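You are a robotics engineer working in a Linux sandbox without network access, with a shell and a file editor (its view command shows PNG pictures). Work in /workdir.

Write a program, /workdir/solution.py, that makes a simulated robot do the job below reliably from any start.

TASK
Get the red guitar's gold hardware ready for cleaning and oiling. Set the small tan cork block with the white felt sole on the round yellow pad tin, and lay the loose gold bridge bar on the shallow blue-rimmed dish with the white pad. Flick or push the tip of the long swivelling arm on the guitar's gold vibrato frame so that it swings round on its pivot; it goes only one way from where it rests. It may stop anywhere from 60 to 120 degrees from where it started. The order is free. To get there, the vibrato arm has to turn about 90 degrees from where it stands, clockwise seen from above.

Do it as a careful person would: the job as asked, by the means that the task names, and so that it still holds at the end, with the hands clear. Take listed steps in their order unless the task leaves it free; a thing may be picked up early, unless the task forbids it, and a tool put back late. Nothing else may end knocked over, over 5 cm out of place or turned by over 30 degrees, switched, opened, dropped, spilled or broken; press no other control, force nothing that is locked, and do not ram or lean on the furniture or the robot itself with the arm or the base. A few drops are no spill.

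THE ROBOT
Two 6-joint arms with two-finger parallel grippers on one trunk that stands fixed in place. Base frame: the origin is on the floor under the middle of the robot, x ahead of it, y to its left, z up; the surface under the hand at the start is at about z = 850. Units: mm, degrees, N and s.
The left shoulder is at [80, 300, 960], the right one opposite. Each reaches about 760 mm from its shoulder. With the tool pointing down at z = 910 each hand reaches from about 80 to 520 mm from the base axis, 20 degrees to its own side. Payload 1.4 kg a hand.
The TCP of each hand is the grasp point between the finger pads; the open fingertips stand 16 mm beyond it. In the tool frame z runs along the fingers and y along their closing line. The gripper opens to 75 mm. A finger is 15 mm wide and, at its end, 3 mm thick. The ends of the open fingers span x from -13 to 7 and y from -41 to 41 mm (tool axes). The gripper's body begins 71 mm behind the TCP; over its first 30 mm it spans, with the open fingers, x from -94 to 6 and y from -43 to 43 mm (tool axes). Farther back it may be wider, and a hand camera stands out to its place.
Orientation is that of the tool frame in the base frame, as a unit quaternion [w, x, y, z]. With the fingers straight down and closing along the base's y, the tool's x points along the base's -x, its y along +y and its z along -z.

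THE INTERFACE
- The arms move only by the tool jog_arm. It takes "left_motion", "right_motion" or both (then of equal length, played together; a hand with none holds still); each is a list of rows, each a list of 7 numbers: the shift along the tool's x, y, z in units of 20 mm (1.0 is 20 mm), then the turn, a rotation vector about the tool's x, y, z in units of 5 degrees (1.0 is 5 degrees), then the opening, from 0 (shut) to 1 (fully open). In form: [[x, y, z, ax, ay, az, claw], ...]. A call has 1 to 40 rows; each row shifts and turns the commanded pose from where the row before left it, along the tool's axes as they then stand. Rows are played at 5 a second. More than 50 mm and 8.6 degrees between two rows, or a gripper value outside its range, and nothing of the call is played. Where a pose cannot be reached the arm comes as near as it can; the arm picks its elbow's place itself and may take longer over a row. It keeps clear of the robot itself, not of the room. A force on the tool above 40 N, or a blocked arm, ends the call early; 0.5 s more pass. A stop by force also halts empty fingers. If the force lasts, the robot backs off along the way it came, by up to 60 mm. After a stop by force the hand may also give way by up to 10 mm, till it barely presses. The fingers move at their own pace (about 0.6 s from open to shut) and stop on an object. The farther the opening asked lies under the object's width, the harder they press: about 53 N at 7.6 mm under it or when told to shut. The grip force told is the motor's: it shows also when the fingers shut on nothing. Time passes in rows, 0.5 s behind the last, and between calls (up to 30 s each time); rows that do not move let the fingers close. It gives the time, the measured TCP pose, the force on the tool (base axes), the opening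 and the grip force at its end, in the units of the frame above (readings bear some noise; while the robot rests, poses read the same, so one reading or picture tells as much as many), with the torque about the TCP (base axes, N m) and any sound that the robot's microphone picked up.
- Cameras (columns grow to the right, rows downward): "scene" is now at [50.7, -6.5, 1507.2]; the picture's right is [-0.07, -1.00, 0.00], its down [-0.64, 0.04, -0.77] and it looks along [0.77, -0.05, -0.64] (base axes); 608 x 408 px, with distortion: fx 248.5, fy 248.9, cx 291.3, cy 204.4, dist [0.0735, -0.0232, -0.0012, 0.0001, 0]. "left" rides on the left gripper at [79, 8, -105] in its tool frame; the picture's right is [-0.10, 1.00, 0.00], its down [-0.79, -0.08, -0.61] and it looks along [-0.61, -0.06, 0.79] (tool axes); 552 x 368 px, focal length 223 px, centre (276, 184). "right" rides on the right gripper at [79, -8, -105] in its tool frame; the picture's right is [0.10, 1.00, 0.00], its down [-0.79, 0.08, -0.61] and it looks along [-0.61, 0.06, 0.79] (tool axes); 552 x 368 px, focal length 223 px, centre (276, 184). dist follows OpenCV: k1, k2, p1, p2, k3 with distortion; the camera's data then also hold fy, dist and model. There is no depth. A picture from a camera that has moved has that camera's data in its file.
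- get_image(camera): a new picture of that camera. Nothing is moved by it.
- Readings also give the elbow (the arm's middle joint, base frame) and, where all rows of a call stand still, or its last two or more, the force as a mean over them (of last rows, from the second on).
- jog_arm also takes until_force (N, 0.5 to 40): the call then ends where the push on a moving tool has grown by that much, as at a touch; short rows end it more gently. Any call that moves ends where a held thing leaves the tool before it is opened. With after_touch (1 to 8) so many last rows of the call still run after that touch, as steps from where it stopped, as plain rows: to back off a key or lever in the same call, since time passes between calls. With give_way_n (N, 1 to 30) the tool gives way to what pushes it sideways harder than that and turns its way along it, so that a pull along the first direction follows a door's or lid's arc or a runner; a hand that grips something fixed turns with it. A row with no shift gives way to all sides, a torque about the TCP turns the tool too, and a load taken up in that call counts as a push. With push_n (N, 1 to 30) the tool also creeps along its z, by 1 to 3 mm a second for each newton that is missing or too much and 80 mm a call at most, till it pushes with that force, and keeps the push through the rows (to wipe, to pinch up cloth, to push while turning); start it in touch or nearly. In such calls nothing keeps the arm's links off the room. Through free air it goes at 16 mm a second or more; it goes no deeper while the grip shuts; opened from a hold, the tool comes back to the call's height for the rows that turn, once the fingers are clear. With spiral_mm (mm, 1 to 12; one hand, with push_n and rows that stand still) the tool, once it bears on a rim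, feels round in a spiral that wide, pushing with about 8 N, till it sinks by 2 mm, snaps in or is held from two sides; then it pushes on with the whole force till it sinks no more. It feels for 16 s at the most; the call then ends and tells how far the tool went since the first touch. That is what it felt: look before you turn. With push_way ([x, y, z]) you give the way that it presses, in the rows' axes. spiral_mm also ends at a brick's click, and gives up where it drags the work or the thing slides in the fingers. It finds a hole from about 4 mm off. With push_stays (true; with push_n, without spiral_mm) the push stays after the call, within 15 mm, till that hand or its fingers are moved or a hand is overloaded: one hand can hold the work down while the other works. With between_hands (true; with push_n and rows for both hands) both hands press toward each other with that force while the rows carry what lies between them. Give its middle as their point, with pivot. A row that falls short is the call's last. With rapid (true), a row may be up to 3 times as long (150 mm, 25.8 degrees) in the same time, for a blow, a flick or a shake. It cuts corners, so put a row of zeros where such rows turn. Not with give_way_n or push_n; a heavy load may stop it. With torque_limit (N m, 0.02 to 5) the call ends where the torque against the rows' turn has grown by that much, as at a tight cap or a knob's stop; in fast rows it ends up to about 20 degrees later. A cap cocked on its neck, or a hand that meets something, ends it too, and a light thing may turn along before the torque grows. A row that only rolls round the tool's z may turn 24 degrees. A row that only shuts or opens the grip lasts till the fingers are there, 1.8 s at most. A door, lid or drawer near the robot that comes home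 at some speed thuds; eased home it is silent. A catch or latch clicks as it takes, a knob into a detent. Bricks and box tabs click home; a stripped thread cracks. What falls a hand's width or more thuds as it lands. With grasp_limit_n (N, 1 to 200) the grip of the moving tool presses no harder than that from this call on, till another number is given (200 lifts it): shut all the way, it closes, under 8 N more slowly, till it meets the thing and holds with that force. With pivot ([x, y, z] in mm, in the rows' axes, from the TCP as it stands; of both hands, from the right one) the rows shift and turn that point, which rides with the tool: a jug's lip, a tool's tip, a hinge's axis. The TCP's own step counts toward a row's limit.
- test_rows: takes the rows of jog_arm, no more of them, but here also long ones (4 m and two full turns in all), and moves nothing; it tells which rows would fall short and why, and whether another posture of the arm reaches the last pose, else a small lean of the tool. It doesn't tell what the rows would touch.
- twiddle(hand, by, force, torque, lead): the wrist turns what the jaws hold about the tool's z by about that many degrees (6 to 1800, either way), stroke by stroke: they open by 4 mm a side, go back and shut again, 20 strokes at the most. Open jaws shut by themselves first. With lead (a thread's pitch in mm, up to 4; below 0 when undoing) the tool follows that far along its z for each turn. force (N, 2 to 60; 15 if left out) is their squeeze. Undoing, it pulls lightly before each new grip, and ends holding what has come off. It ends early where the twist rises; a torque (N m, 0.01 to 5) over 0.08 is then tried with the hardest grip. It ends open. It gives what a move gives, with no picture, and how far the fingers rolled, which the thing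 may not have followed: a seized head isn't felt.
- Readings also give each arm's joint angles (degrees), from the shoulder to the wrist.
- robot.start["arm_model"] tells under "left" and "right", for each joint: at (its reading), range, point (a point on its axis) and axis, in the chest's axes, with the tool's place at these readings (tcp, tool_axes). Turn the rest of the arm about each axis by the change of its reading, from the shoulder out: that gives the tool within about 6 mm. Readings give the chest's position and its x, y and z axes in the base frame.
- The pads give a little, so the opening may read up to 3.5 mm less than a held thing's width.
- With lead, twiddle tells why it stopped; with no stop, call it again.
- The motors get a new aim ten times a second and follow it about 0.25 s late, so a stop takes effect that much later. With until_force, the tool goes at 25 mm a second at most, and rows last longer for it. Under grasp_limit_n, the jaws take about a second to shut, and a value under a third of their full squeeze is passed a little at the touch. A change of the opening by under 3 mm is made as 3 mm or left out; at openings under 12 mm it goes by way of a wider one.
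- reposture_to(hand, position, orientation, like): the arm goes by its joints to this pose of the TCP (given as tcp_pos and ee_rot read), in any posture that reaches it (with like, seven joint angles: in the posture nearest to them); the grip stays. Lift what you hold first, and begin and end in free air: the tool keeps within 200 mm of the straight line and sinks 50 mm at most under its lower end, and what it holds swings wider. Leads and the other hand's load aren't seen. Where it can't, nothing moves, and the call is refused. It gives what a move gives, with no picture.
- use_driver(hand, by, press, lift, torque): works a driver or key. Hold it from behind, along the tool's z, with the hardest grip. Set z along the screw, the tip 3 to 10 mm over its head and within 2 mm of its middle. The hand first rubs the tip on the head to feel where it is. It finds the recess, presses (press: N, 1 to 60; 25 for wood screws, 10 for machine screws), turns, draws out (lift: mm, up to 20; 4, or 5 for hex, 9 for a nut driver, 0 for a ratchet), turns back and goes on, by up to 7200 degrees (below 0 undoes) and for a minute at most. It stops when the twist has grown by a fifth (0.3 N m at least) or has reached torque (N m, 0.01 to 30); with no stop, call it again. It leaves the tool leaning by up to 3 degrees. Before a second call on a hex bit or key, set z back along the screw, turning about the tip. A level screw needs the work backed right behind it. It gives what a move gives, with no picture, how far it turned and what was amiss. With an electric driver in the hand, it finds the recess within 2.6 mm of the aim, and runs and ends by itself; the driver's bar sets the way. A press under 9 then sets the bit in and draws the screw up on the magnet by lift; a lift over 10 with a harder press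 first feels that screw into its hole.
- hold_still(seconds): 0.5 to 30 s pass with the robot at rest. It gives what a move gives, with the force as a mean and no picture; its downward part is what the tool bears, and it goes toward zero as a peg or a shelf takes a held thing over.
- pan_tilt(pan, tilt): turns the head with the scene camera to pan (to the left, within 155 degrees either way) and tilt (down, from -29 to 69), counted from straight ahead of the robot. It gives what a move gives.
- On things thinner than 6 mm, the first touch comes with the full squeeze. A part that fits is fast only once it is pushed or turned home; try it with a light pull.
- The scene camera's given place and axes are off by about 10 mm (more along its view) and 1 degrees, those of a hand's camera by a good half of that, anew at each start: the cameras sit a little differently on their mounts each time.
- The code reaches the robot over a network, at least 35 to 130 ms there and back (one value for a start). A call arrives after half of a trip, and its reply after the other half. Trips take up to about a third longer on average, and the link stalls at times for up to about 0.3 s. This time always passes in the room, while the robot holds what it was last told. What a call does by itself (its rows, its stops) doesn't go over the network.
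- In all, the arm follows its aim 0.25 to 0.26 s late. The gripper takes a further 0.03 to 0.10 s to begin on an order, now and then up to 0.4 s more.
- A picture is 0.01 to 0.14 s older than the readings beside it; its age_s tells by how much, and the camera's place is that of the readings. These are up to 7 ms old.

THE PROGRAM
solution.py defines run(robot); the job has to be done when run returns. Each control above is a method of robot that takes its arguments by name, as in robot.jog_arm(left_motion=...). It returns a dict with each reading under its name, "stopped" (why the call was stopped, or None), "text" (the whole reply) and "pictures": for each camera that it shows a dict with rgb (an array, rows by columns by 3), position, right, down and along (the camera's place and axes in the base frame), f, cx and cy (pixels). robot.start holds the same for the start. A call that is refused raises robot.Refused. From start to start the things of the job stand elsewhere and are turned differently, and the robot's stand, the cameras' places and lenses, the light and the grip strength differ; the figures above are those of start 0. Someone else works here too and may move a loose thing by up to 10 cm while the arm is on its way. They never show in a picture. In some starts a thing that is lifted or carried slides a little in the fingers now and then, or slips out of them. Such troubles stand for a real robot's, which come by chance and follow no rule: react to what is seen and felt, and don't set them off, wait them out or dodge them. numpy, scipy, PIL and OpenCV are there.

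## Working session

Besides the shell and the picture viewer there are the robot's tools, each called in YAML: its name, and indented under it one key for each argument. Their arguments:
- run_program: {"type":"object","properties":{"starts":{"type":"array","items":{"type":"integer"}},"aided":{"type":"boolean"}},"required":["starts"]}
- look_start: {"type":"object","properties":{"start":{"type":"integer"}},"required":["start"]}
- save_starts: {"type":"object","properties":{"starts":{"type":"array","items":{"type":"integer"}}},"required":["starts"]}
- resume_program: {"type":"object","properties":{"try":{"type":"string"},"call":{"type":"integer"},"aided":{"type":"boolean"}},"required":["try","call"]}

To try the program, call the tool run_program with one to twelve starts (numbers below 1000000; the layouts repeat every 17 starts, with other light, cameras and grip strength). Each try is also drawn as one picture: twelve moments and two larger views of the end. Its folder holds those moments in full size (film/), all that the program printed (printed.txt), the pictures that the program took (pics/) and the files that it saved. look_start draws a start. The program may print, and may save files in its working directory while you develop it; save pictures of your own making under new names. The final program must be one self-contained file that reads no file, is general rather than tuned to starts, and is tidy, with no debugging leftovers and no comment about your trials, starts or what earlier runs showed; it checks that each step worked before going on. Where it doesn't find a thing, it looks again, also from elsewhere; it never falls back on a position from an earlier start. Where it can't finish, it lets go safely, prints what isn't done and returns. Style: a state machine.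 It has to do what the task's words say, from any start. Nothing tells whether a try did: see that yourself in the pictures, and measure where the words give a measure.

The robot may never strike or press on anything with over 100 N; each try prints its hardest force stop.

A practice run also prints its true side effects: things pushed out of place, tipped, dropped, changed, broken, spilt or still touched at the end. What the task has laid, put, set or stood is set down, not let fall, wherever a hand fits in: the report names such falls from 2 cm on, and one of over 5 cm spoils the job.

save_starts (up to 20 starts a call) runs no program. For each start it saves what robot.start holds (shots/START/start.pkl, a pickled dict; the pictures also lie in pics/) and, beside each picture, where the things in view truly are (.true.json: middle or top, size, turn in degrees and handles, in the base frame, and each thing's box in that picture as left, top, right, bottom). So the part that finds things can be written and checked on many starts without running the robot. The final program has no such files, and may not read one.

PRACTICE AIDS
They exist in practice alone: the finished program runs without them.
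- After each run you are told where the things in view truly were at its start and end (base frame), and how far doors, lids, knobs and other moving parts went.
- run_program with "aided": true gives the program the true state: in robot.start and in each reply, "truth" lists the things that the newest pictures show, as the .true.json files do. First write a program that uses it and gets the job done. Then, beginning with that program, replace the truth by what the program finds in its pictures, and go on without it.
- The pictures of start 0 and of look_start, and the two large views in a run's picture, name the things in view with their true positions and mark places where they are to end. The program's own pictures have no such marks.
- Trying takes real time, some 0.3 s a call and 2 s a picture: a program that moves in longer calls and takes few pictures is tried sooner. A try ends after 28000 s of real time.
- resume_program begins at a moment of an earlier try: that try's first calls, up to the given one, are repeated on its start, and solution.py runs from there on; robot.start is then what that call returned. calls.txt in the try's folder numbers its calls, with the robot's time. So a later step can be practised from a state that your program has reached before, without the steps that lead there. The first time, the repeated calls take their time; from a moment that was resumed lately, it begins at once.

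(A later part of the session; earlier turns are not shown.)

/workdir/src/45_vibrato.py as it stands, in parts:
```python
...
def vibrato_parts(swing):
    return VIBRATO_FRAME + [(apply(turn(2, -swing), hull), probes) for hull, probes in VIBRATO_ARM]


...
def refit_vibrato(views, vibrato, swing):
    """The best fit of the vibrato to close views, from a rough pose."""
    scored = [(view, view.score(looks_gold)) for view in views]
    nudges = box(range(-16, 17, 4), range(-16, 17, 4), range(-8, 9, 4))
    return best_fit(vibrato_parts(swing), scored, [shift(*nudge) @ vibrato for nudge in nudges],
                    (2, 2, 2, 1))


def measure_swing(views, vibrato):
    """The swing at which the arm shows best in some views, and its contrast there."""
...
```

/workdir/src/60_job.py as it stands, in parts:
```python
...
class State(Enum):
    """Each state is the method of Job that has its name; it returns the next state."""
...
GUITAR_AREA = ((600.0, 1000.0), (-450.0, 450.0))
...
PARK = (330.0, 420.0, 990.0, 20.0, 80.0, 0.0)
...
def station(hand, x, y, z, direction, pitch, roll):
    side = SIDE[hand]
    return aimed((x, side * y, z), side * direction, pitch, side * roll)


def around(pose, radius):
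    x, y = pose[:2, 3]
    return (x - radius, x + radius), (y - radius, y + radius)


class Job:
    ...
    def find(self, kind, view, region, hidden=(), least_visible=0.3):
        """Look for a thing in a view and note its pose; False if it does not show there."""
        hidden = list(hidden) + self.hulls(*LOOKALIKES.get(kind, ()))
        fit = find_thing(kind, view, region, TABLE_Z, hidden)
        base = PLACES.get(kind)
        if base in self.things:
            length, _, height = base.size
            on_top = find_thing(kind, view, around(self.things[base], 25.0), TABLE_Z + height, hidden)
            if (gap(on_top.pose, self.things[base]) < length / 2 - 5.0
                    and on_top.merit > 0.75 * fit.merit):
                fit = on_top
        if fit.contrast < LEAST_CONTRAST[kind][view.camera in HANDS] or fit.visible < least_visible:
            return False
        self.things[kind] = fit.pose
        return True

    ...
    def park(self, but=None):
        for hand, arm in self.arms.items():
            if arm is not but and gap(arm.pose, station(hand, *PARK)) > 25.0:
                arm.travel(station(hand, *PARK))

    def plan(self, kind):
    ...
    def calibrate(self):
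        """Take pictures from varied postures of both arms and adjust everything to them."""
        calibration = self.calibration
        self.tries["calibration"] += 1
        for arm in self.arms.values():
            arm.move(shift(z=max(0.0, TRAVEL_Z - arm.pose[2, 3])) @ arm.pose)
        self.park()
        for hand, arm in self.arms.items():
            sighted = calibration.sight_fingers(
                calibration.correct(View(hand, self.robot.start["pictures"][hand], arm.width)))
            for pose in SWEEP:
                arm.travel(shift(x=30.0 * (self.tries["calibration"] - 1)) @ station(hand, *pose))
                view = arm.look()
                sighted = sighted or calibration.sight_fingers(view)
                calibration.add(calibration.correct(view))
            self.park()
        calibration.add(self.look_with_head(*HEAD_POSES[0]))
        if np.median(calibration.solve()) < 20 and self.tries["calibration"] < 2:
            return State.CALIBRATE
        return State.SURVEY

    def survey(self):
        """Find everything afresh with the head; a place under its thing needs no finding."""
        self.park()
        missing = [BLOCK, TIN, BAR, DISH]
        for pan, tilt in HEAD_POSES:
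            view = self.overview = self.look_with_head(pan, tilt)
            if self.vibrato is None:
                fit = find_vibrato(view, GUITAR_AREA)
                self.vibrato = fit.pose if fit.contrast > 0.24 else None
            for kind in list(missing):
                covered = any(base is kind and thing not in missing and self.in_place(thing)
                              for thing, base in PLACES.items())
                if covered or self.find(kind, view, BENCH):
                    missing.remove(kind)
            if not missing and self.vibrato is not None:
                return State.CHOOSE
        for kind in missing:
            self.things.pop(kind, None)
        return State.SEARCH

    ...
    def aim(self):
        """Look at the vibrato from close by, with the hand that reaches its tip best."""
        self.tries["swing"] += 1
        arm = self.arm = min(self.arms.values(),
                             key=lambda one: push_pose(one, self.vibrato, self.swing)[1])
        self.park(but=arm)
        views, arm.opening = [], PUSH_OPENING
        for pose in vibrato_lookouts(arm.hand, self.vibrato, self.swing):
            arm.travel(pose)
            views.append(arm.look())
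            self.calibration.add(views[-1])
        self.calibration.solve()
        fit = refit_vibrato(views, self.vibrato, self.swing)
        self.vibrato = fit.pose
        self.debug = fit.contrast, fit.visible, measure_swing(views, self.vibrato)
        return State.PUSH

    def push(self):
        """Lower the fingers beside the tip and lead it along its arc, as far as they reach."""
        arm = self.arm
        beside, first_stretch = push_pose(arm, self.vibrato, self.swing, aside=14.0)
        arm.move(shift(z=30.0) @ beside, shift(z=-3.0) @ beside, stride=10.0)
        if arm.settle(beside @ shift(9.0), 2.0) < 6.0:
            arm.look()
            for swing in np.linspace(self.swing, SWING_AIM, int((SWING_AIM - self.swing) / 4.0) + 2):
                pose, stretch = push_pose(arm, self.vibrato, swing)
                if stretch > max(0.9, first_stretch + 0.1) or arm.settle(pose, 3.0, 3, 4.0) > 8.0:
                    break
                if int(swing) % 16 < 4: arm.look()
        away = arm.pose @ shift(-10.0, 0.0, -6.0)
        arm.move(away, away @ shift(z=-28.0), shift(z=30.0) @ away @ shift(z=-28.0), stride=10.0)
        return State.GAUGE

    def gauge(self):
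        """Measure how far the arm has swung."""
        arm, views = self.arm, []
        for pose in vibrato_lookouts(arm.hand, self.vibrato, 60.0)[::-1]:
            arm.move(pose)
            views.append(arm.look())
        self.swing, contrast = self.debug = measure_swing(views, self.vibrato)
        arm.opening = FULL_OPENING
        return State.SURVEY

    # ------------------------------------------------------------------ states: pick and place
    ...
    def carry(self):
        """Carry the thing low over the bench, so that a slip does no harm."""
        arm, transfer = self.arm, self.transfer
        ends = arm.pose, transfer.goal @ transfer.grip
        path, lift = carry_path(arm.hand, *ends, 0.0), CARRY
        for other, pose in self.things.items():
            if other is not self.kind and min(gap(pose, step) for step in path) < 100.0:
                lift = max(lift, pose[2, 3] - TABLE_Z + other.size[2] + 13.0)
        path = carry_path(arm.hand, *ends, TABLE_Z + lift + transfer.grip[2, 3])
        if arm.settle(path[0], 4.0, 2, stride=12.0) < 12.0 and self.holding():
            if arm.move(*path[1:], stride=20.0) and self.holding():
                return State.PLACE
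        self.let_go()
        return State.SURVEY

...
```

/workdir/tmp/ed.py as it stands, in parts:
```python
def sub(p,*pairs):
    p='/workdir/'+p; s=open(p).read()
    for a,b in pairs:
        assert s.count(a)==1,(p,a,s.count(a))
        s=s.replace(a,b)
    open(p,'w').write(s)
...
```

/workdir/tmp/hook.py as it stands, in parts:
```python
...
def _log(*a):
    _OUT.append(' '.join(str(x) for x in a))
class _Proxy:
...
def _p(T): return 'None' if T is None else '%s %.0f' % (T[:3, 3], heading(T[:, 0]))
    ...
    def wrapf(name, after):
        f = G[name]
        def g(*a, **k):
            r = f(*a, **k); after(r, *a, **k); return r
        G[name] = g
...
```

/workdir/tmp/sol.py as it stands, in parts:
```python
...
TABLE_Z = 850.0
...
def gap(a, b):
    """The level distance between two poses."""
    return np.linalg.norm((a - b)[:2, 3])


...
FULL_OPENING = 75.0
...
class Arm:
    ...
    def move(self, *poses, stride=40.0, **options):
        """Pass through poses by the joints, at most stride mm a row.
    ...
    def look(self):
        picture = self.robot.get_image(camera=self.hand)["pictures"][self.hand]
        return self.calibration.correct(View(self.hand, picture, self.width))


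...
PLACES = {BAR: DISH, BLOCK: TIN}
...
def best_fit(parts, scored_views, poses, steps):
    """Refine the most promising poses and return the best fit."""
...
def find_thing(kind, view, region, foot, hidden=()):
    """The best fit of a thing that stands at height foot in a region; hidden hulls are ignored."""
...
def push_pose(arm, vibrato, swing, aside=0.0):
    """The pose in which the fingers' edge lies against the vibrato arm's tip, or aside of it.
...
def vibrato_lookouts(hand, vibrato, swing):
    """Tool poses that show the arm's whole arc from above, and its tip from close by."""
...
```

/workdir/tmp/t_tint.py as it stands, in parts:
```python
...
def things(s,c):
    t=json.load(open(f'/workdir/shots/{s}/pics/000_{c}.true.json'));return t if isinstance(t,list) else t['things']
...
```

```bash
cd /workdir; cat src/40_things.py src/45_vibrato.py src/50_plan.py
```

```text
# ---------------------------------------------------------------------------- finding things
# A look takes a picture's Tints and scores each pixel from 0 to 1.

def looks_cork(t):
    return ramp(t.warmth, 0.08, 0.3) * ramp(t.hue, -0.02, 0.12) * ramp(t.hue, 0.58, 0.42)


def looks_brass(t):
    yellow_nearby = cv2.dilate(cv2.blur(t.yellow - t.red, (3, 3)), np.ones((5, 5), np.uint8))
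    return ramp(t.warmth, 0.07, 0.24) * ramp(t.hue, -0.05, 0.1) * ramp(yellow_nearby, 0.44, 0.3)


def looks_yellow(t):
    return ramp(t.yellow - t.red, 0.2, 0.42)


def looks_blue(t):
    return ramp(t.warmth, -0.03, -0.19)


def looks_red(t):
    return ramp(t.red - t.yellow, 0.3, 0.7)


def disc(radius, *heights):
    angles = np.radians(np.arange(0, 360, 15))
    return np.array([(radius * np.cos(a), radius * np.sin(a), z) for z in heights for a in angles])


@dataclass(frozen=True, eq=False)
class Kind:
    """A thing's size and look. Its frame lies under its middle, with x along its length."""
    name: str
    size: tuple
    look: object
    parts: list         # what shows that look, see edge_contrast
    pinch: float = 0.0  # height of the fingertips over its foot when it is gripped

    @property
    def round(self):
        return self.size[0] == self.size[1]

    @property
    def hull(self):
        length, width, height = self.size
        if self.round:
            return disc(length / 2, 0.0, height)
        return box((-length / 2, length / 2), (-width / 2, width / 2), (0.0, height))


BLOCK = Kind("cork block", (60.0, 36.0, 28.0), looks_cork,
             [(box((-28.5, 28.5), (-16.8, 16.8), (4.5, 24.5)), 60)], pinch=8.0)
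BAR = Kind("bridge bar", (84.0, 12.0, 14.0), looks_brass,
           [(box((-41.0, 41.0), (-5.5, 5.5), (0.0, 10.0)), 60)], pinch=1.5)
TIN = Kind("pad tin", (63.0, 63.0, 11.5), looks_yellow, [(disc(28.5, 11.0), 48)])
DISH = Kind("dish", (79.0, 79.0, 11.5), looks_blue,
            [(disc(39.5, 0.0, 11.5), 36), (disc(36.5, 11.0), -36)])
PLACES = {BAR: DISH, BLOCK: TIN}


@dataclass
class Fit:
    pose: np.ndarray
    contrast: float     # mean over the visible outline
    visible: float      # share of the outline that shows

    @property
    def merit(self):
        return self.contrast * self.visible ** 0.5


def upright(values):
    x, y, z, yaw = values
    return shift(x, y, z) @ turn(2, yaw)


def fit_shape(parts, scored_views, pose, steps):
    """Fit a shape to pairs of view and score, from a pose on, by steps in x, y, z and yaw."""
    def contrasts(values, width):
        moved = pose @ upright(values)
        return np.array([edge_contrast(view, score, parts, moved, width)
                         for view, score in scored_views])

    best = climb(lambda values, width: np.nansum(contrasts(values, width)), np.zeros(4), steps)
    found = contrasts(best, 1.3)
    seen = np.isfinite(found)
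    return Fit(pose @ upright(best), np.nansum(found) / max(seen.sum(), 1), seen.mean(1).max())


def candidates(parts, view, score, region, foot, level, yaws, cell=2.0):
    """Likely poses of a shape whose frame is at height foot in a region, the best few first.

    The shape's plan is matched to the picture as it falls on the plane at height level.
    """
    (x0, x1), (y0, y1) = region
    half = int(max(np.linalg.norm(hull[:, :2], axis=1).max() for hull, _ in parts) / cell) + 6
    xs, ys = np.meshgrid(np.arange(x0 - half * cell, x1 + half * cell, cell),
                         np.arange(y0 - half * cell, y1 + half * cell, cell))
    flat = np.nan_to_num(sample(score, view.project(np.dstack([xs, ys, np.full(xs.shape, level)]))))
    poses = []
    for yaw in yaws:
        plan = np.zeros((2 * half + 1, 2 * half + 1), np.float32)
        for hull, probes in parts:
            corners = (apply(turn(2, yaw), hull)[:, :2] / cell + half).round().astype(np.int32)
            cv2.fillConvexPoly(plan, cv2.convexHull(corners), float(probes > 0))
        kernel = plan - cv2.GaussianBlur(plan, (0, 0), 2.5)
        match = cv2.filter2D(flat, -1, kernel)[half:-half, half:-half].copy()
        for _ in range(6):
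            row, column = np.unravel_index(match.argmax(), match.shape)
            poses.append(upright((x0 + column * cell, y0 + row * cell, foot, yaw)))
            cv2.circle(match, (int(column), int(row)), int(16 / cell), -np.inf, -1)
    return poses


def best_fit(parts, scored_views, poses, steps):
    """Refine the most promising poses and return the best fit."""
    def promise(pose):
        return sum(np.nansum(edge_contrast(*scored, parts, pose, 1.8)) for scored in scored_views)

    poses = sorted(poses, key=promise, reverse=True)[:6]
    return max((fit_shape(parts, scored_views, pose, steps) for pose in poses),
               key=lambda fit: fit.merit)


def find_thing(kind, view, region, foot, hidden=()):
    """The best fit of a thing that stands at height foot in a region; hidden hulls are ignored."""
    score = view.score(kind.look)
    score[view.covered_by(hidden, 1)] = np.nan
    yaws, steps = ((0,), (3, 3, 0, 0)) if kind.round else (range(0, 180, 10), (3, 3, 0, 4))
    poses = candidates(kind.parts, view, score, region, foot, foot + 0.7 * kind.size[2], yaws)
    return best_fit(kind.parts, [(view, score)], poses, steps)


# The vibrato's frame lies on the pivot, level with the top of the arm, with x toward the
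# guitar's tail. The swing is the arm's turn from its rest, clockwise seen from above.

def looks_gold(t):
    return (ramp(t.red - t.yellow, 0.6, 0.15) * ramp(t.bright, -1.2, 0.2)
            * ramp(t.yellow + 0.4 * np.maximum(t.bright, 0.0), -0.02, 0.1))


def strip(ends, *heights):
    """A flat body with round ends, each given as (x, y, radius)."""
    return np.concatenate([disc(radius, *heights)[::2] + (x, y, 0.0) for x, y, radius in ends])


def roller(x, z, radius, *ends):
    return disc(radius, *ends)[::2, [0, 2, 1]] + (x, 0.0, z)


VIBRATO_HEIGHT = 90.0
VIBRATO_FRAME = ([(box((47.5, 112.0), (-74.0, 11.0), (-41.0, -37.5)), 48),
                  (roller(24.0, -27.0, 4.6, -58.0, -10.0), 20),
                  (roller(-20.0, -28.5, 4.0, -58.0, 0.0), 20)]
                 + [(strip([(66.0, y, 6.0), (90.0, y, 6.0)], -39.0), -16)
                    for y in (-60.5, -41.4, -22.3, -3.2)])
ARM_SPINE = [(0.0, 0.0, 9.0), (12.0, -18.0, 7.0), (30.0, -32.5, 5.5), (49.0, -40.5, 5.0),
             (72.0, -43.5, 4.2), (106.5, -45.5, 4.0)]
VIBRATO_ARM = [(strip(ends, -4.0, 0.0), 16) for ends in zip(ARM_SPINE, ARM_SPINE[1:])]


def vibrato_parts(swing):
    return VIBRATO_FRAME + [(apply(turn(2, -swing), hull), probes) for hull, probes in VIBRATO_ARM]


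def arm_tip(vibrato, swing):
    return apply(vibrato @ turn(2, -swing), (*ARM_SPINE[-1][:2], -1.0))


def find_vibrato(view, region):
    """The best fit of the vibrato with its arm at rest."""
    score, top = view.score(looks_gold), TABLE_Z + VIBRATO_HEIGHT
    poses = candidates(VIBRATO_FRAME, view, score - view.score(looks_red) / 2, region, top,
                       top - 38.0, range(0, 360, 6), cell=2.5)
    return best_fit(vibrato_parts(0.0), [(view, score)], poses, (3, 3, 0, 2))


def refit_vibrato(views, vibrato, swing):
    """The best fit of the vibrato to close views, from a rough pose."""
    scored = [(view, view.score(looks_gold)) for view in views]
    nudges = box(range(-16, 17, 4), range(-16, 17, 4), range(-8, 9, 4))
    return best_fit(vibrato_parts(swing), scored, [shift(*nudge) @ vibrato for nudge in nudges],
                    (2, 2, 2, 1))


def measure_swing(views, vibrato):
    """The swing at which the arm shows best in some views, and its contrast there."""
    swings, contrasts = np.arange(-4.0, 134.0), []
    for view in views:
        score = view.score(looks_gold)
        contrasts.append([edge_contrast(view, score, VIBRATO_ARM[1:], vibrato @ turn(2, -swing))
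                          for swing in swings])
    merit = np.nan_to_num(contrasts).mean((0, 2))
    return swings[merit.argmax()], merit.max()


# ---------------------------------------------------------------------------- planning

HOVER, CARRY = 55.0, 30.0       # heights over the grasp for looking and for carrying
CLEARANCE = 10.0                # between each open finger and the thing
PUSH_OPENING = 4.0              # less than lets the vibrato arm's tip in
CAMERA_FOOT = box((80, 100), (-22, 22), (-135, -105))


@dataclass
class Transfer:
    """How one hand takes a thing and where it puts it down."""
    hand: str
    grip: np.ndarray    # the tool in the thing's frame
    span: float         # the thing's width between the fingers
    goal: np.ndarray
    cost: float

    @property
    def opening(self):
        return min(self.span + 2 * CLEARANCE, FULL_OPENING)


def grips(kind):
    """Ways to hold a thing, as (awkwardness, span, tool pose in its frame), the best first."""
    length, width, height = kind.size
    ways = [(0.0, width, 0), (0.0, width, 180)]
    if length < FULL_OPENING - 10:
        ways += [(2.0, length, 90), (2.0, length, 270)]
    found = []
    for (cost, span, facing), skew, tilt, lean in itertools.product(
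            ways, (0, -8, 8), range(0, 41, 5), (0, -5, 5)):
        tool = aimed((0, 0, 0), facing + skew, 90 - tilt) @ turn(0, lean)
        lowest = apply(tool, box((-5, 7), (-span / 2, span / 2), (FINGERTIP,)))[:, 2].min()
        x, y, _ = apply(tool, (1.0, 0.0, FINGERTIP - (height - kind.pinch) / 2))
        found.append((cost + (tilt / 25) ** 2 + (lean / 3) ** 2 + (skew / 6) ** 2, span,
                      shift(-x, -y, kind.pinch - lowest) @ tool))
    return sorted(found, key=lambda entry: entry[0])


def strain(arm, pose):
    """The cost of working at a pose and just above it; infinite beyond the arm's limits."""
    worst = 0.0
    for lift in (CARRY, 0.0):
        joints = inverse(arm.hand, shift(z=lift) @ pose)
        if joint_margin(joints) < 4.0 or joints[2] < 22.0:
            return np.inf
        worst = max(worst, (50.0 - joints[2]) / 20.0)
    return worst ** 2 if arm.margin(shift(z=CARRY) @ pose) > 2.0 else np.inf


def crowding(tool, span, others):
    """The cost of open fingers or the hand's camera meeting one of the other things."""
    inner, outer = span / 2, span / 2 + CLEARANCE + 8.0
    fingers = box((-13, -3, 7), (-outer, -inner, inner, outer), (FINGERTIP,))
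    points = apply(tool, np.r_[fingers, CAMERA_FOOT])
    cost = 0.0
    for size, pose in others:
        x, y, z = np.abs(apply(np.linalg.inv(pose), points)).T
        inside = (np.hypot(x, y) < size[0] / 2 + 2 if size[0] == size[1]
                  else (x < size[0] / 2 + 2) & (y < size[1] / 2 + 2))
        cost += 4.0 * (inside & (z < size[2] + 4)).any()
    return cost


def carry_path(hand, start, end, level):
    """Tool poses at one level along which a thing stays upright between two places."""
    def twist(pose):
        return wrap(heading(pose[:3, 1]) - 90.0 - heading(pose[:3, 3] - arm_base(hand)))

    poses = []
    for share in np.linspace(0.0, 1.0, 7):
        pose = start.copy()
        pose[:2, 3] += share * (end - start)[:2, 3]
        pose[2, 3] = level
        wanted = (1 - share) * twist(start) + share * twist(end)
        pose[:3, :3] = turn(2, wanted - twist(pose))[:3, :3] @ pose[:3, :3]
        poses.append(pose)
    return poses


def plan_transfer(arms, kind, pose, place, others):
    """The easiest way for one of the arms to bring a thing to a place, or None."""
    best = Transfer("", None, 0.0, None, np.inf)
    beside_place = [(size, at) for size, at in others if gap(at, shift(*place)) > 1.0]
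    for awkwardness, span, grip in grips(kind):
        for arm in arms:
            if awkwardness >= best.cost:
                break
            pick = pose @ grip
            cost = awkwardness + strain(arm, pick)
            if cost >= best.cost:
                continue
            cost += crowding(pick, span, others)
            roll = inverse(arm.hand, pick)[5]
            for yaw in range(0, 360, 15):
                goal = upright((*place, yaw))
                total = cost + strain(arm, goal @ grip)
                if total >= best.cost:
                    continue
                total += crowding(goal @ grip, span, beside_place)
                total += 0.2 * ((inverse(arm.hand, goal @ grip)[5] - roll) / 90.0) ** 2
                if total < best.cost and all(arm.margin(step) > 1.0 for step in carry_path(
                        arm.hand, pick, goal @ grip, pick[2, 3] + CARRY)):
                    best = Transfer(arm.hand, grip, span, goal, total)
    return best if best.hand else None


def hover_over(arm, grasp, height):
    """A pose above a grasp, tilted outward as far as the arm needs to get there."""
    outward = turn(2, heading(grasp[:3, 3] - arm_base(arm.hand)))
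    for tilt in range(0, 40, 3):
        pose = shift(z=height) @ grasp
        pose[:3, :3] = (outward @ turn(1, -tilt) @ outward.T @ pose)[:3, :3]
        if arm.margin(pose) > 3.0 and inverse(arm.hand, pose)[2] > 24.0:
            break
    return pose


def push_pose(arm, vibrato, swing, aside=0.0):
    """The pose in which the fingers' edge lies against the vibrato arm's tip, or aside of it.

    The hand lies on its side, so that its camera clears the guitar. The farther away the tip
    is, the flatter the hand is held and the less it overlaps the tip. Also returns that
    stretch, which is infinite beyond reach.
    """
    tip = arm_tip(vibrato, swing)
    outward = heading(tip - arm_base(arm.hand))
    for stretch in np.arange(0.0, 1.4, 0.02):
        overlap, pitch, hook = np.array([23.0, 26.0, 7.0]) - stretch * np.array([9.0, 14.0, 14.0])
        pose = aimed(tip, outward + hook, pitch, 90.0) @ shift(-10.0 - aside, 0.0, overlap - FINGERTIP)
        if min(inverse(arm.hand, pose)[2], arm.read_joints(pose)[2]) > 42.0 - 24.0 * stretch:
            return pose, stretch
    return pose, np.inf


def vibrato_lookouts(hand, vibrato, swing):
    """Tool poses that show the arm's whole arc from above, and its tip from close by."""
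    def facing(point, back, aside, up, yaw):
        outward = heading(point - arm_base(hand))
        back += max(0.0, np.linalg.norm((point - arm_base(hand))[:2]) - back - 700.0)
        return aimed(point + apply(turn(2, outward), (-back, aside, up)), outward + yaw, 20.0, 80.0)

    return (facing(apply(vibrato @ turn(2, -50.0), (65.0, -28.0, 0.0)), 100.0, 15.0, 100.0, 8.0),
            facing(arm_tip(vibrato, swing), 30.0, -15.0, 50.0, 5.0))
```

```bash
cd /workdir; cat src/20_calib.py; cat tmp/build.py tmp/hook.py tmp/lg.py tmp/st.sh tmp/ed.py
```

```text
# ---------------------------------------------------------------------------- calibration

class Calibration:
    """How arms and cameras differ from their readings, found by bundle adjustment.

    The errors of each camera are six joint offsets, four joint compliances under gravity,
    the tool's shift in the home pose, and the mount's shift and turn. Each picture adds a
    little play in the joints.
    """

    OFFSETS, SAG, HOME, MOUNT = slice(0, 6), slice(6, 10), slice(10, 13), slice(13, 19)
    MEAN = np.r_[np.zeros(6), 0.15, 0.4, 1.1, 0.2, np.zeros(9)]
    HAND_SPREAD = np.r_[[0.6] * 3, [2.5] * 3, 0.06, 0.15, 0.3, 0.1, [2.5] * 3, [0.8] * 3, [0.5] * 3]
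    HEAD_SPREAD = np.r_[[1.0] * 13, 7.0, 7.0, 12.0, [0.8] * 3]
    PLAY_SPREAD = np.array([0.15, 0.06, 0.06, 0.08, 0.08, 0.08])
    CAMERAS = HANDS + ("scene",)

    def __init__(self, start):
        self.mount, self.home = {"scene": np.eye(4)}, {}
        for hand in HANDS:
            tool = read_pose(start, hand)
            self.mount[hand] = np.linalg.solve(tool, View(hand, start["pictures"][hand]).told)
            self.home[hand] = inverse(hand, tool)
        self.expected = {camera: self.MEAN.copy() for camera in self.CAMERAS}
        self.errors = {camera: self.MEAN.copy() for camera in self.CAMERAS}
        self.views, self.features, self.links = [], [], []

    def sight_fingers(self, view):
        """Set a hand camera's place from where it sees the open fingers; False if unclear."""
        offset, contrast = find_fingers(view, view.pose @ np.linalg.inv(self.mount[view.camera]))
        for errors in (self.expected, self.errors):
            errors[view.camera][self.MOUNT][:3] = -offset
        return contrast > 0.38

    def _deflected(self, hand, joints, errors, play=0.0):
        """The tool's pose by the read joints, and with their offsets, sag and play."""
        frames = joint_frames(hand, joints)
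        places = [frame[:3, 3] for frame in frames]
        masses = [(1.0, (places[1] + places[2]) / 2), (1.0, (places[2] + places[3]) / 2),
                  (1.2, apply(frames[-1], (-44.0, 0.0, -150.0)))]
        bent = joints + errors[self.OFFSETS] + play
        for j, compliance in enumerate(errors[self.SAG], 1):
            lever = sum(mass * (place - places[j]) for mass, place in masses[min(j - 1, 2):])
            axis = frames[j][:3, JOINT_AXES[j]]
            bent[j] += compliance * (lever[0] * axis[1] - lever[1] * axis[0]) / 300.0
        return frames[-1], forward(hand, bent)

    def _correction(self, hand, joints, errors, play=0.0):
        """What turns a read pose into the true one."""
        read_home, bent_home = self._deflected(hand, self.home[hand], errors)
        read, bent = self._deflected(hand, joints, errors, play)
        anchor = shift(*(read_home - bent_home)[:3, 3] + errors[self.HOME])
        return anchor @ bent @ np.linalg.inv(read)

    def true_of(self, hand, read):
        return self._correction(hand, inverse(hand, read), self.errors[hand]) @ read

    def reading_of(self, hand, pose):
        read = pose
        for _ in range(3):
            correction = self._correction(hand, inverse(hand, read), self.errors[hand])
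            read = np.linalg.solve(correction, pose)
        return read

    def _camera_pose(self, view, errors):
        mount = self.mount[view.camera]
        pose = view.told @ np.linalg.solve(mount, pose_from(errors[self.MOUNT]) @ mount)
        if view.camera in HANDS:
            pose = self._correction(view.camera, view.joints, errors, view.play) @ pose
        return pose

    def correct(self, view):
        """Give a view its true pose, and mask the gripper in it."""
        errors, mount = self.errors[view.camera], self.mount[view.camera]
        if view.camera in HANDS:
            view.joints = inverse(view.camera, view.told @ np.linalg.inv(mount))
        view.pose = self._camera_pose(view, errors)
        if view.camera in HANDS:
            view.tool = view.pose @ np.linalg.inv(pose_from(errors[self.MOUNT]) @ mount)
            hulls = [apply(view.tool, hull) for hull in gripper_hulls(view.opening)]
            view.clear = ~view.covered_by(hulls, 2)
        return view

    def add(self, view):
        """Match a view's features with those of the views added before."""
        grey = cv2.resize(cv2.cvtColor(view.rgb, cv2.COLOR_RGB2GRAY), None, fx=2, fy=2,
                          interpolation=cv2.INTER_CUBIC)
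        mask = cv2.erode(view.clear.astype(np.uint8), np.ones((11, 11), np.uint8))
        sift = cv2.SIFT_create(2500, contrastThreshold=0.02)
        keys, marks = sift.detectAndCompute(grey, cv2.resize(mask, grey.shape[::-1]))
        if len(keys) < 20:
            return
        rays = view.rays((np.array([key.pt for key in keys]) - 0.75) / 2)
        marks = np.sqrt(marks / marks.sum(1, keepdims=True))
        for index, (other_rays, other_marks) in enumerate(self.features):
            likeness = marks @ other_marks.T
            partner = likeness.argmax(1)
            second, best = np.partition(likeness, -2, 1)[:, -2:].T
            mutual = likeness.argmax(0)[partner] == np.arange(len(partner))
            own = np.flatnonzero(mutual & (1 - best < 0.6 * (1 - second)))
            if len(own) < 10:
                continue
            _, agree = cv2.findEssentialMat(rays[own], other_rays[partner[own]], np.eye(3),
                                            cv2.RANSAC, 0.999, 1.0 / view.focal[0])
            if agree is not None and agree.sum() >= 10:
                self.links += [((len(self.views), k), (index, partner[k]))
                               for k in own[agree.ravel() > 0]]
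        self.views.append(view)
        self.features.append((rays, marks))

    def _sightings(self):
        """Point number, view number and ray of each sighting of a matched feature."""
        parent = {}

        def root(node):
            while parent.setdefault(node, node) != node:
                node = parent[node]
            return node

        for a, b in self.links:
            parent[root(a)] = root(b)
        groups = {}
        for node in parent:
            groups.setdefault(root(node), []).append(node)
        tracks = [g for g in groups.values() if len({v for v, _ in g}) == len(g)]
        table = np.array([(p, v, *self.features[v][0][k])
                          for p, track in enumerate(tracks) for v, k in track]).reshape(-1, 4)
        return table[:, 0].astype(int), table[:, 1].astype(int), table[:, 2:]

    def _triangulate(self, point, seen_in, ray):
        poses = np.array([view.pose for view in self.views])[seen_in]
        way = np.einsum("nij,nj->ni", poses[:, :3, :3], np.c_[ray, np.ones(len(ray))])
        way /= np.linalg.norm(way, axis=1, keepdims=True)
        across = np.eye(3) - way[:, :, None] * way[:, None, :]
        normal = np.tile(1e-9 * np.eye(3), (point.max() + 1, 1, 1))
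        target = np.zeros((len(normal), 3, 1))
        np.add.at(normal, point, across)
        np.add.at(target, point, across @ poses[:, :3, 3:])
        return np.linalg.solve(normal, target)[..., 0]

    def _pose_slopes(self):
        """How each view's pose changes with the cameras' errors and with its play."""
        count, size = len(self.views), len(self.MEAN)
        by_errors = np.zeros((count, 6, len(self.CAMERAS), size))
        by_play = np.zeros((count, 6, count, 6))
        for i, view in enumerate(self.views):
            errors = self.errors[view.camera]
            by_errors[i, :, self.CAMERAS.index(view.camera)] = np.array(
                [step_between(view.pose, self._camera_pose(view, errors + nudge))
                 for nudge in 1e-3 * np.eye(size)]).T / 1e-3
            if view.camera in HANDS:
                for j, frame in enumerate(joint_frames(view.camera, view.joints)[:6]):
                    axis = frame[:3, JOINT_AXES[j]]
                    swing = np.radians(np.cross(axis, (view.pose - frame)[:3, 3]))
                    by_play[i, :, i, j] = (np.array([swing, axis]) @ view.pose[:3, :3]).ravel()
        return np.c_[by_errors.reshape(6 * count, -1), by_play.reshape(6 * count, -1)]

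    def _improve(self, sightings, points, slopes, tolerance):
        """One Gauss-Newton step; returns the moved points and each sighting's miss in pixels."""
        point, seen_in, ray = sightings
        count = len(self.views)
        poses = np.array([view.pose for view in self.views])[seen_in]
        focal = np.array([view.focal[0] for view in self.views])[seen_in, None]
        local = np.einsum("ni,nij->nj", points[point] - poses[:, :3, 3], poses[:, :3, :3])
        depth = np.maximum(local[:, 2:], 30.0)
        miss = (local[:, :2] / depth - ray) * focal
        size = np.where(local[:, 2] > 30.0, np.linalg.norm(miss, axis=1), np.inf)
        weight = (1 / (1 + (size / tolerance) ** 2) / max(tolerance, 0.7) ** 2)[:, None, None]
        by_local = np.concatenate([np.tile(np.eye(2), (len(ray), 1, 1)),
                                   -(local[:, :2] / depth)[..., None]], 2) * (focal / depth)[..., None]
        by_point = by_local @ poses[:, :3, :3].transpose(0, 2, 1)
        by_pose = np.concatenate([-by_local, np.radians(np.cross(by_local, local[:, None]))], 2)
        pose_t, point_t = weight * by_pose.transpose(0, 2, 1), weight * by_point.transpose(0, 2, 1)

        pose_block, pose_pull = np.zeros((count, count, 6, 6)), np.zeros((count, 6, 1))
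        point_block = np.tile(1e-5 * np.eye(3), (len(points), 1, 1))
        point_pull, coupling = np.zeros((len(points), 3, 1)), np.zeros((len(points), count, 6, 3))
        np.add.at(pose_block, (seen_in, seen_in), pose_t @ by_pose)
        np.add.at(pose_pull, seen_in, pose_t @ miss[..., None])
        np.add.at(point_block, point, point_t @ by_point)
        np.add.at(point_pull, point, point_t @ miss[..., None])
        coupling[point, seen_in] = pose_t @ by_point
        coupling = coupling.reshape(len(points), 6 * count, 3)
        point_inverse = np.linalg.inv(point_block)
        relayed = coupling @ point_inverse
        normal = (pose_block.transpose(0, 2, 1, 3).reshape(6 * count, -1)
                  - np.tensordot(relayed, coupling, ((0, 2), (0, 2))))
        pull = pose_pull.ravel() - (relayed @ point_pull).sum(0).ravel()

        offset = np.concatenate([self.errors[name] - self.expected[name] for name in self.CAMERAS]
                                + [view.play for view in self.views])
        spread = np.concatenate(
            [self.HAND_SPREAD, self.HAND_SPREAD, self.HEAD_SPREAD]
            + [self.PLAY_SPREAD * max(1.0, np.linalg.norm(view.play / self.PLAY_SPREAD) / 3)
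               for view in self.views])
        change = -np.linalg.solve(slopes.T @ normal @ slopes + np.diag(spread ** -2),
                                  slopes.T @ pull + offset / spread ** 2)
        for camera, errors in zip(self.CAMERAS, np.split(change[:-6 * count], 3)):
            self.errors[camera] += errors
        for view, play in zip(self.views, np.split(change[-6 * count:], count)):
            view.play = view.play + play
            view.pose = self._camera_pose(view, self.errors[view.camera])
        moved = point_inverse @ (point_pull + (slopes @ change @ coupling)[..., None])
        return points - np.clip(moved[..., 0], -100.0, 100.0), size

    def solve(self):
        """Adjust to all views; returns how many features each of them agrees on."""
        sightings = self._sightings()
        if len(sightings[0]) < 50:
            return np.zeros(len(self.views))
        for tolerance in (12.0, 6.0, 3.0, 1.5, 0.8, 0.6):
            points, slopes = self._triangulate(*sightings), self._pose_slopes()
            for _ in range(10):
                points, miss = self._improve(sightings, points, slopes, tolerance)
        for view in self.views:
            self.correct(view)
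        return np.bincount(sightings[1], miss < 1.0, len(self.views))


def read_pose(reply, hand):
    w, x, y, z = reply[hand + "_ee_rot"]
    pose = shift(*reply[hand + "_tcp_pos"])
    pose[:3, :3] = Rotation.from_quat([x, y, z, w]).as_matrix()
    return pose
import glob,sys
parts=sorted(glob.glob('/workdir/src/[0-9]*.py'))
src=''.join(open(p).read() for p in parts)
open('/workdir/tmp/sol.py','w').write(src)
if len(sys.argv)>1:
    for a in sys.argv[1:]:
        if a!='final': src+='\n\n'+open(f'/workdir/tmp/{a}.py').read()
    open('/workdir/solution.py','w').write(src)
# ---- development hook (not part of the final program)
import pickle, time as _time, traceback
np.set_printoptions(precision=1, suppress=True, linewidth=200)
_L = dict(views=[], calls=[], states=[]); _OUT = []
def _log(*a):
    _OUT.append(' '.join(str(x) for x in a))
class _Proxy:
    def __init__(s, r): s._r = r; s.start = r.start; s.Refused = r.Refused; s.n = 0; s.t = 0; s.truth = r.start.get('truth')
    def __getattr__(s, name):
        def call(**k):
            o = getattr(s._r, name)(**k); s.n += 1; s.t = o.get('time_s', s.t); s.truth = o.get('truth', s.truth)
            _L['calls'].append((name, k, {a: b for a, b in o.items() if a not in ('pictures', 'arm_model')}))
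            if o.get('stopped') or 'out of reach' in o['text'] or 'sound' in o['text']:
                _log('  !!', s.n, ' ; '.join(l for l in o['text'].split('\n') if not l.startswith(('left_', 'right_', 'chest', 'head', 'time_s')))[:400])
            if name == 'get_image': s.last_truth = o.get('truth')
            return o
        return call
def _wrap(cls, name, after):
    f = getattr(cls, name)
    def g(self, *a, **k):
        r = f(self, *a, **k); after(self, r, *a, **k); return r
    setattr(cls, name, g)
def _p(T): return 'None' if T is None else '%s %.0f' % (T[:3, 3], heading(T[:, 0]))
def run(robot):
    R = _Proxy(robot); job = Job(R); cur = ['']
    def seen(s, v, *a, **k):
        v.state = cur[0]; v.n = R.n; v.truth = R.last_truth; v.things = {k.name: p for k, p in job.things.items()}; v.vib = job.vibrato; v.swing = job.swing
        _L['views'].append(v); _log('  view', len(_L['views']) - 1, v.camera)
    _wrap(Arm, 'look', seen); _wrap(Job, 'look_with_head', seen)
    def moved(s, r, *poses, **k):
        _log('   mv', R.n, s.hand[0], s.pose[:3, 3], 'err', (s.pose - poses[-1])[:3, 3], 'rot', step_between(poses[-1], s.pose)[3:], 'e %.0f/%.0f' % (inverse(s.hand, s.pose)[2], inverse(s.hand, read_pose(s.reply, s.hand))[2]), 'F', np.array(s.reply[s.hand + '_force']), 'w', s.width)
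    _wrap(Arm, 'move', moved)
    _wrap(Arm, 'settle', lambda s, r, pose, *a, **k: _log('  settle', (s.pose - pose)[:3, 3]))
    _wrap(Arm, 'grip', lambda s, r, o, **k: _log('  grip', o, '->', s.width, s.reply[s.hand + '_grip_force'], s.pose[:3, 3]))
    _wrap(Calibration, 'solve', lambda s, r: _log('  solve', r.astype(int), *['\n      %s %s' % (c[0], s.errors[c]) for c in s.CAMERAS]))
    _wrap(Calibration, 'sight_fingers', lambda s, r, v: _log('  fingers', v.camera, r, s.errors[v.camera][13:16]))
    _wrap(Job, 'plan', lambda s, r, k: _log('  plan', k.name, r and (r.hand, round(r.cost, 1), r.span, 'tilt %.0f' % np.degrees(np.arccos(-r.grip[2, 2])), _p(r.goal))))
    G = globals()
    def wrapf(name, after):
        f = G[name]
        def g(*a, **k):
            r = f(*a, **k); after(r, *a, **k); return r
        G[name] = g
    wrapf('find_thing', lambda r, k, *a, **kw: _log('  find', k.name, _p(r.pose), 'c %.2f v %.2f' % (r.contrast, r.visible)))
    wrapf('find_vibrato', lambda r, *a, **kw: _log('  findvib', _p(r.pose), 'c %.2f' % r.contrast))
    for st in State:
        if st is State.DONE: continue
        def mk(st, f):
            def g():
                cur[0] = st.name; _log(st.name, 'call', R.n, 't', R.t, 'cpu %.0f' % _time.process_time()); _L['states'].append(st.name); r = f()
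                if st.name in ('AIM', 'GAUGE'): _log('  vib', _p(job.vibrato), 'swing %.1f' % job.swing, getattr(job, 'debug', ''), [x['now'] for x in R.last_truth or [] if x['name'] == 'vibrato arm'])
                return r
            return g
        setattr(job, st.name.lower(), mk(st, getattr(job, st.name.lower())))
    try: job.run()
    except Exception: _log(traceback.format_exc()); print(traceback.format_exc()[-600:])
    finally:
        _log('END', {k.name: _p(p) for k, p in job.things.items()})
        open('log.txt', 'w').write('\n'.join(_OUT))
        _L['views'] = [{k: x for k, x in v.__dict__.items() if k != 'tints'} for v in _L['views']]
        _L['start'] = {k: x for k, x in robot.start.items()}; _L['errors'] = job.calibration.errors
        pickle.dump(_L, open('log.pkl', 'wb'))
        print(''.join(s[:2].capitalize() for s in _L['states']), 't', R.t, 'swing %.0f' % job.swing)
import pickle,glob,cv2,numpy as np
from sol import *
from view import sheet
np.set_printoptions(precision=1,suppress=True,linewidth=200)
def log(run):
    d=glob.glob(f'/workdir/runs/{run}*')[0]; l=pickle.load(open(d+'/log.pkl','rb')); vs=[]
    for x in l['views']:
        v=View.__new__(View); v.__dict__.update(x); vs.append(v)
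    l['views']=vs; return l
def crop(v,P,im,size=380,pad=1.3):
    uv=v.project(P);c=(uv.max(0)+uv.min(0))/2;r=np.ptp(uv,axis=0).max()*pad/2;s=size/2/r
    M=np.array([[s,0,size/2-c[0]*s],[0,s,size/2-c[1]*s]])
    return cv2.warpAffine(im,M,(size,size),flags=cv2.INTER_CUBIC),lambda p:tuple(int(x) for x in (M@np.r_[p,1]).round())
def draw(v,im,f,parts,pose,col):
    for hull,n in parts:
        for p in v.outline(apply(pose,hull),abs(n)*2)[0]: cv2.circle(im,f(p),1,col,-1)
def vibcrop(v,pose,swing,size=500,pad=1.3,marks=True,alt=None):
    parts=vibrato_parts(swing);P=apply(pose,np.concatenate([h for h,_ in parts+vibrato_parts(0)]))
    im,f=crop(v,P,v.rgb,size,pad)
    if marks: draw(v,im,f,parts,pose,(0,255,0))
    if alt is not None: draw(v,im,f,parts,alt,(0,200,255))
    return im
for d in "$@"; do echo == $d; awk '/^PUSH/{p=1;n=0} /^GAUGE/{p=0} p&&/^   mv/{n++} p&&/settle/{printf "%s ", $0} /^  vib/{if(n){print " n=" n; print; n=0}}' /workdir/runs/$d/log.txt | sed 's/  settle//g; s/np.float[0-9]*//g; s/  */ /g; s/\(\.[0-9][0-9]\)[0-9]*/\1/g; s/\.[0-9]*\( \|\]\)/\1/g' | cut -c1-330; done
def sub(p,*pairs):
    p='/workdir/'+p; s=open(p).read()
    for a,b in pairs:
        assert s.count(a)==1,(p,a,s.count(a))
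        s=s.replace(a,b)
    open(p,'w').write(s)
def cut(p,a,b,new):
    p='/workdir/'+p; s=open(p).read(); i=s.index(a); j=len(s) if b is None else s.index(b,i)
    open(p,'w').write(s[:i]+new+s[j:])
```

```bash
cd /workdir/tmp; cat > e1.py <<'E'
from ed import *
sub('src/60_job.py',
 ("""        fit = refit_vibrato(views, self.vibrato, self.swing)
        self.vibrato = fit.pose
        self.debug = fit.contrast, fit.visible, measure_swing(views, self.vibrato)
        return State.PUSH
""","""        fit = refit_vibrato(views, self.vibrato, self.swing)
        self.vibrato = fit.pose if fit.contrast > 0.25 else None
        if self.vibrato is None or np.isinf(push_pose(arm, self.vibrato, self.swing)[1]):
            return State.SURVEY
        return State.PUSH
"""),
 ("""            arm.look()
            for swing in np.linspace""","""            for swing in np.linspace"""),
 ("""                if int(swing) % 16 < 4: arm.look()
""",""),
 ("""        \"\"\"Measure how far the arm has swung.\"\"\"
        arm, views = self.arm, []
        for pose in vibrato_lookouts(arm.hand, self.vibrato, 60.0)[::-1]:
            arm.move(pose)
            views.append(arm.look())
        self.swing, contrast = self.debug = measure_swing(views, self.vibrato)
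        arm.opening = FULL_OPENING
        return State.SURVEY
""","""        \"\"\"Measure how far the arm has swung, from more places while that is unclear.\"\"\"
        arm, views = self.arm, []
        for guess in (60.0, 90.0, 20.0):
            for pose in vibrato_lookouts(arm.hand, self.vibrato, guess)[::-1]:
                arm.move(pose)
                views.append(arm.look())
            self.swing, contrast = measure_swing(views, self.vibrato)
            if contrast > 0.12:
                break
        return State.SURVEY
"""),
 ("""            if arm is not but and gap(arm.pose, station(hand, *PARK)) > 25.0:
                arm.travel""","""            if arm is not but and gap(arm.pose, station(hand, *PARK)) > 25.0:
                arm.opening = FULL_OPENING
                arm.travel"""),
 ("""                fit = find_vibrato(view, GUITAR_AREA)
                self.vibrato = fit.pose if fit.contrast > 0.24""","""                fit = find_vibrato(view, GUITAR_AREA, self.swing)
                self.vibrato = fit.pose if fit.contrast > 0.24"""),
 ("""                fit = find_vibrato(view, GUITAR_AREA)
                self.vibrato = fit.pose if fit.contrast > 0.3 ""","""                fit = find_vibrato(view, GUITAR_AREA, self.swing)
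                self.vibrato = fit.pose if fit.contrast > 0.3 """),
 ("""        base = PLACES.get(kind)
        if base in self.things:
            length, _, height = base.size
            on_top = find_thing(kind, view, around(self.things[base], 25.0), TABLE_Z + height, hidden)
            if (gap(on_top.pose, self.things[base]) < length / 2 - 5.0
                    and on_top.merit > 0.75 * fit.merit):
                fit = on_top
""","""        for base in PLACES.values() if kind in PLACES else ():
            at, radius = self.things.get(base), base.size[0] / 2
            if at is not None and (base is PLACES[kind] or gap(fit.pose, at) < radius + 10.0):
                on_top = find_thing(kind, view, around(at, 25.0), TABLE_Z + base.size[2], hidden)
                if gap(on_top.pose, at) < radius - 5.0 and on_top.merit > 0.75 * fit.merit:
                    fit = on_top
"""),
 ('"""Carry the thing low over the bench, so that a slip does no harm."""','"""Lift the thing clear of whatever lies on the way, and carry it while it is felt."""'),
)
sub('src/45_vibrato.py',
 ('''def find_vibrato(view, region):
    """The best fit of the vibrato with its arm at rest."""''','''def find_vibrato(view, region, swing):
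    """The best fit of the vibrato in a region."""'''),
 ("best_fit(vibrato_parts(0.0), [(view","best_fit(vibrato_parts(swing), [(view"))
sub('tmp/hook.py',
 ("""    for st in State:
""","""    wrapf('refit_vibrato', lambda r, *a, **kw: _log('  refit', _p(r.pose), 'c %.2f v %.2f' % (r.contrast, r.visible)))
    wrapf('measure_swing', lambda r, *a, **kw: _log('  measure %.0f c %.2f' % r))
    for st in State:
"""),(" getattr(job, 'debug', ''),",""))
E
python3 e1.py && python3 build.py hook && python3 -c "import sol"
```

```text
(no output)
```

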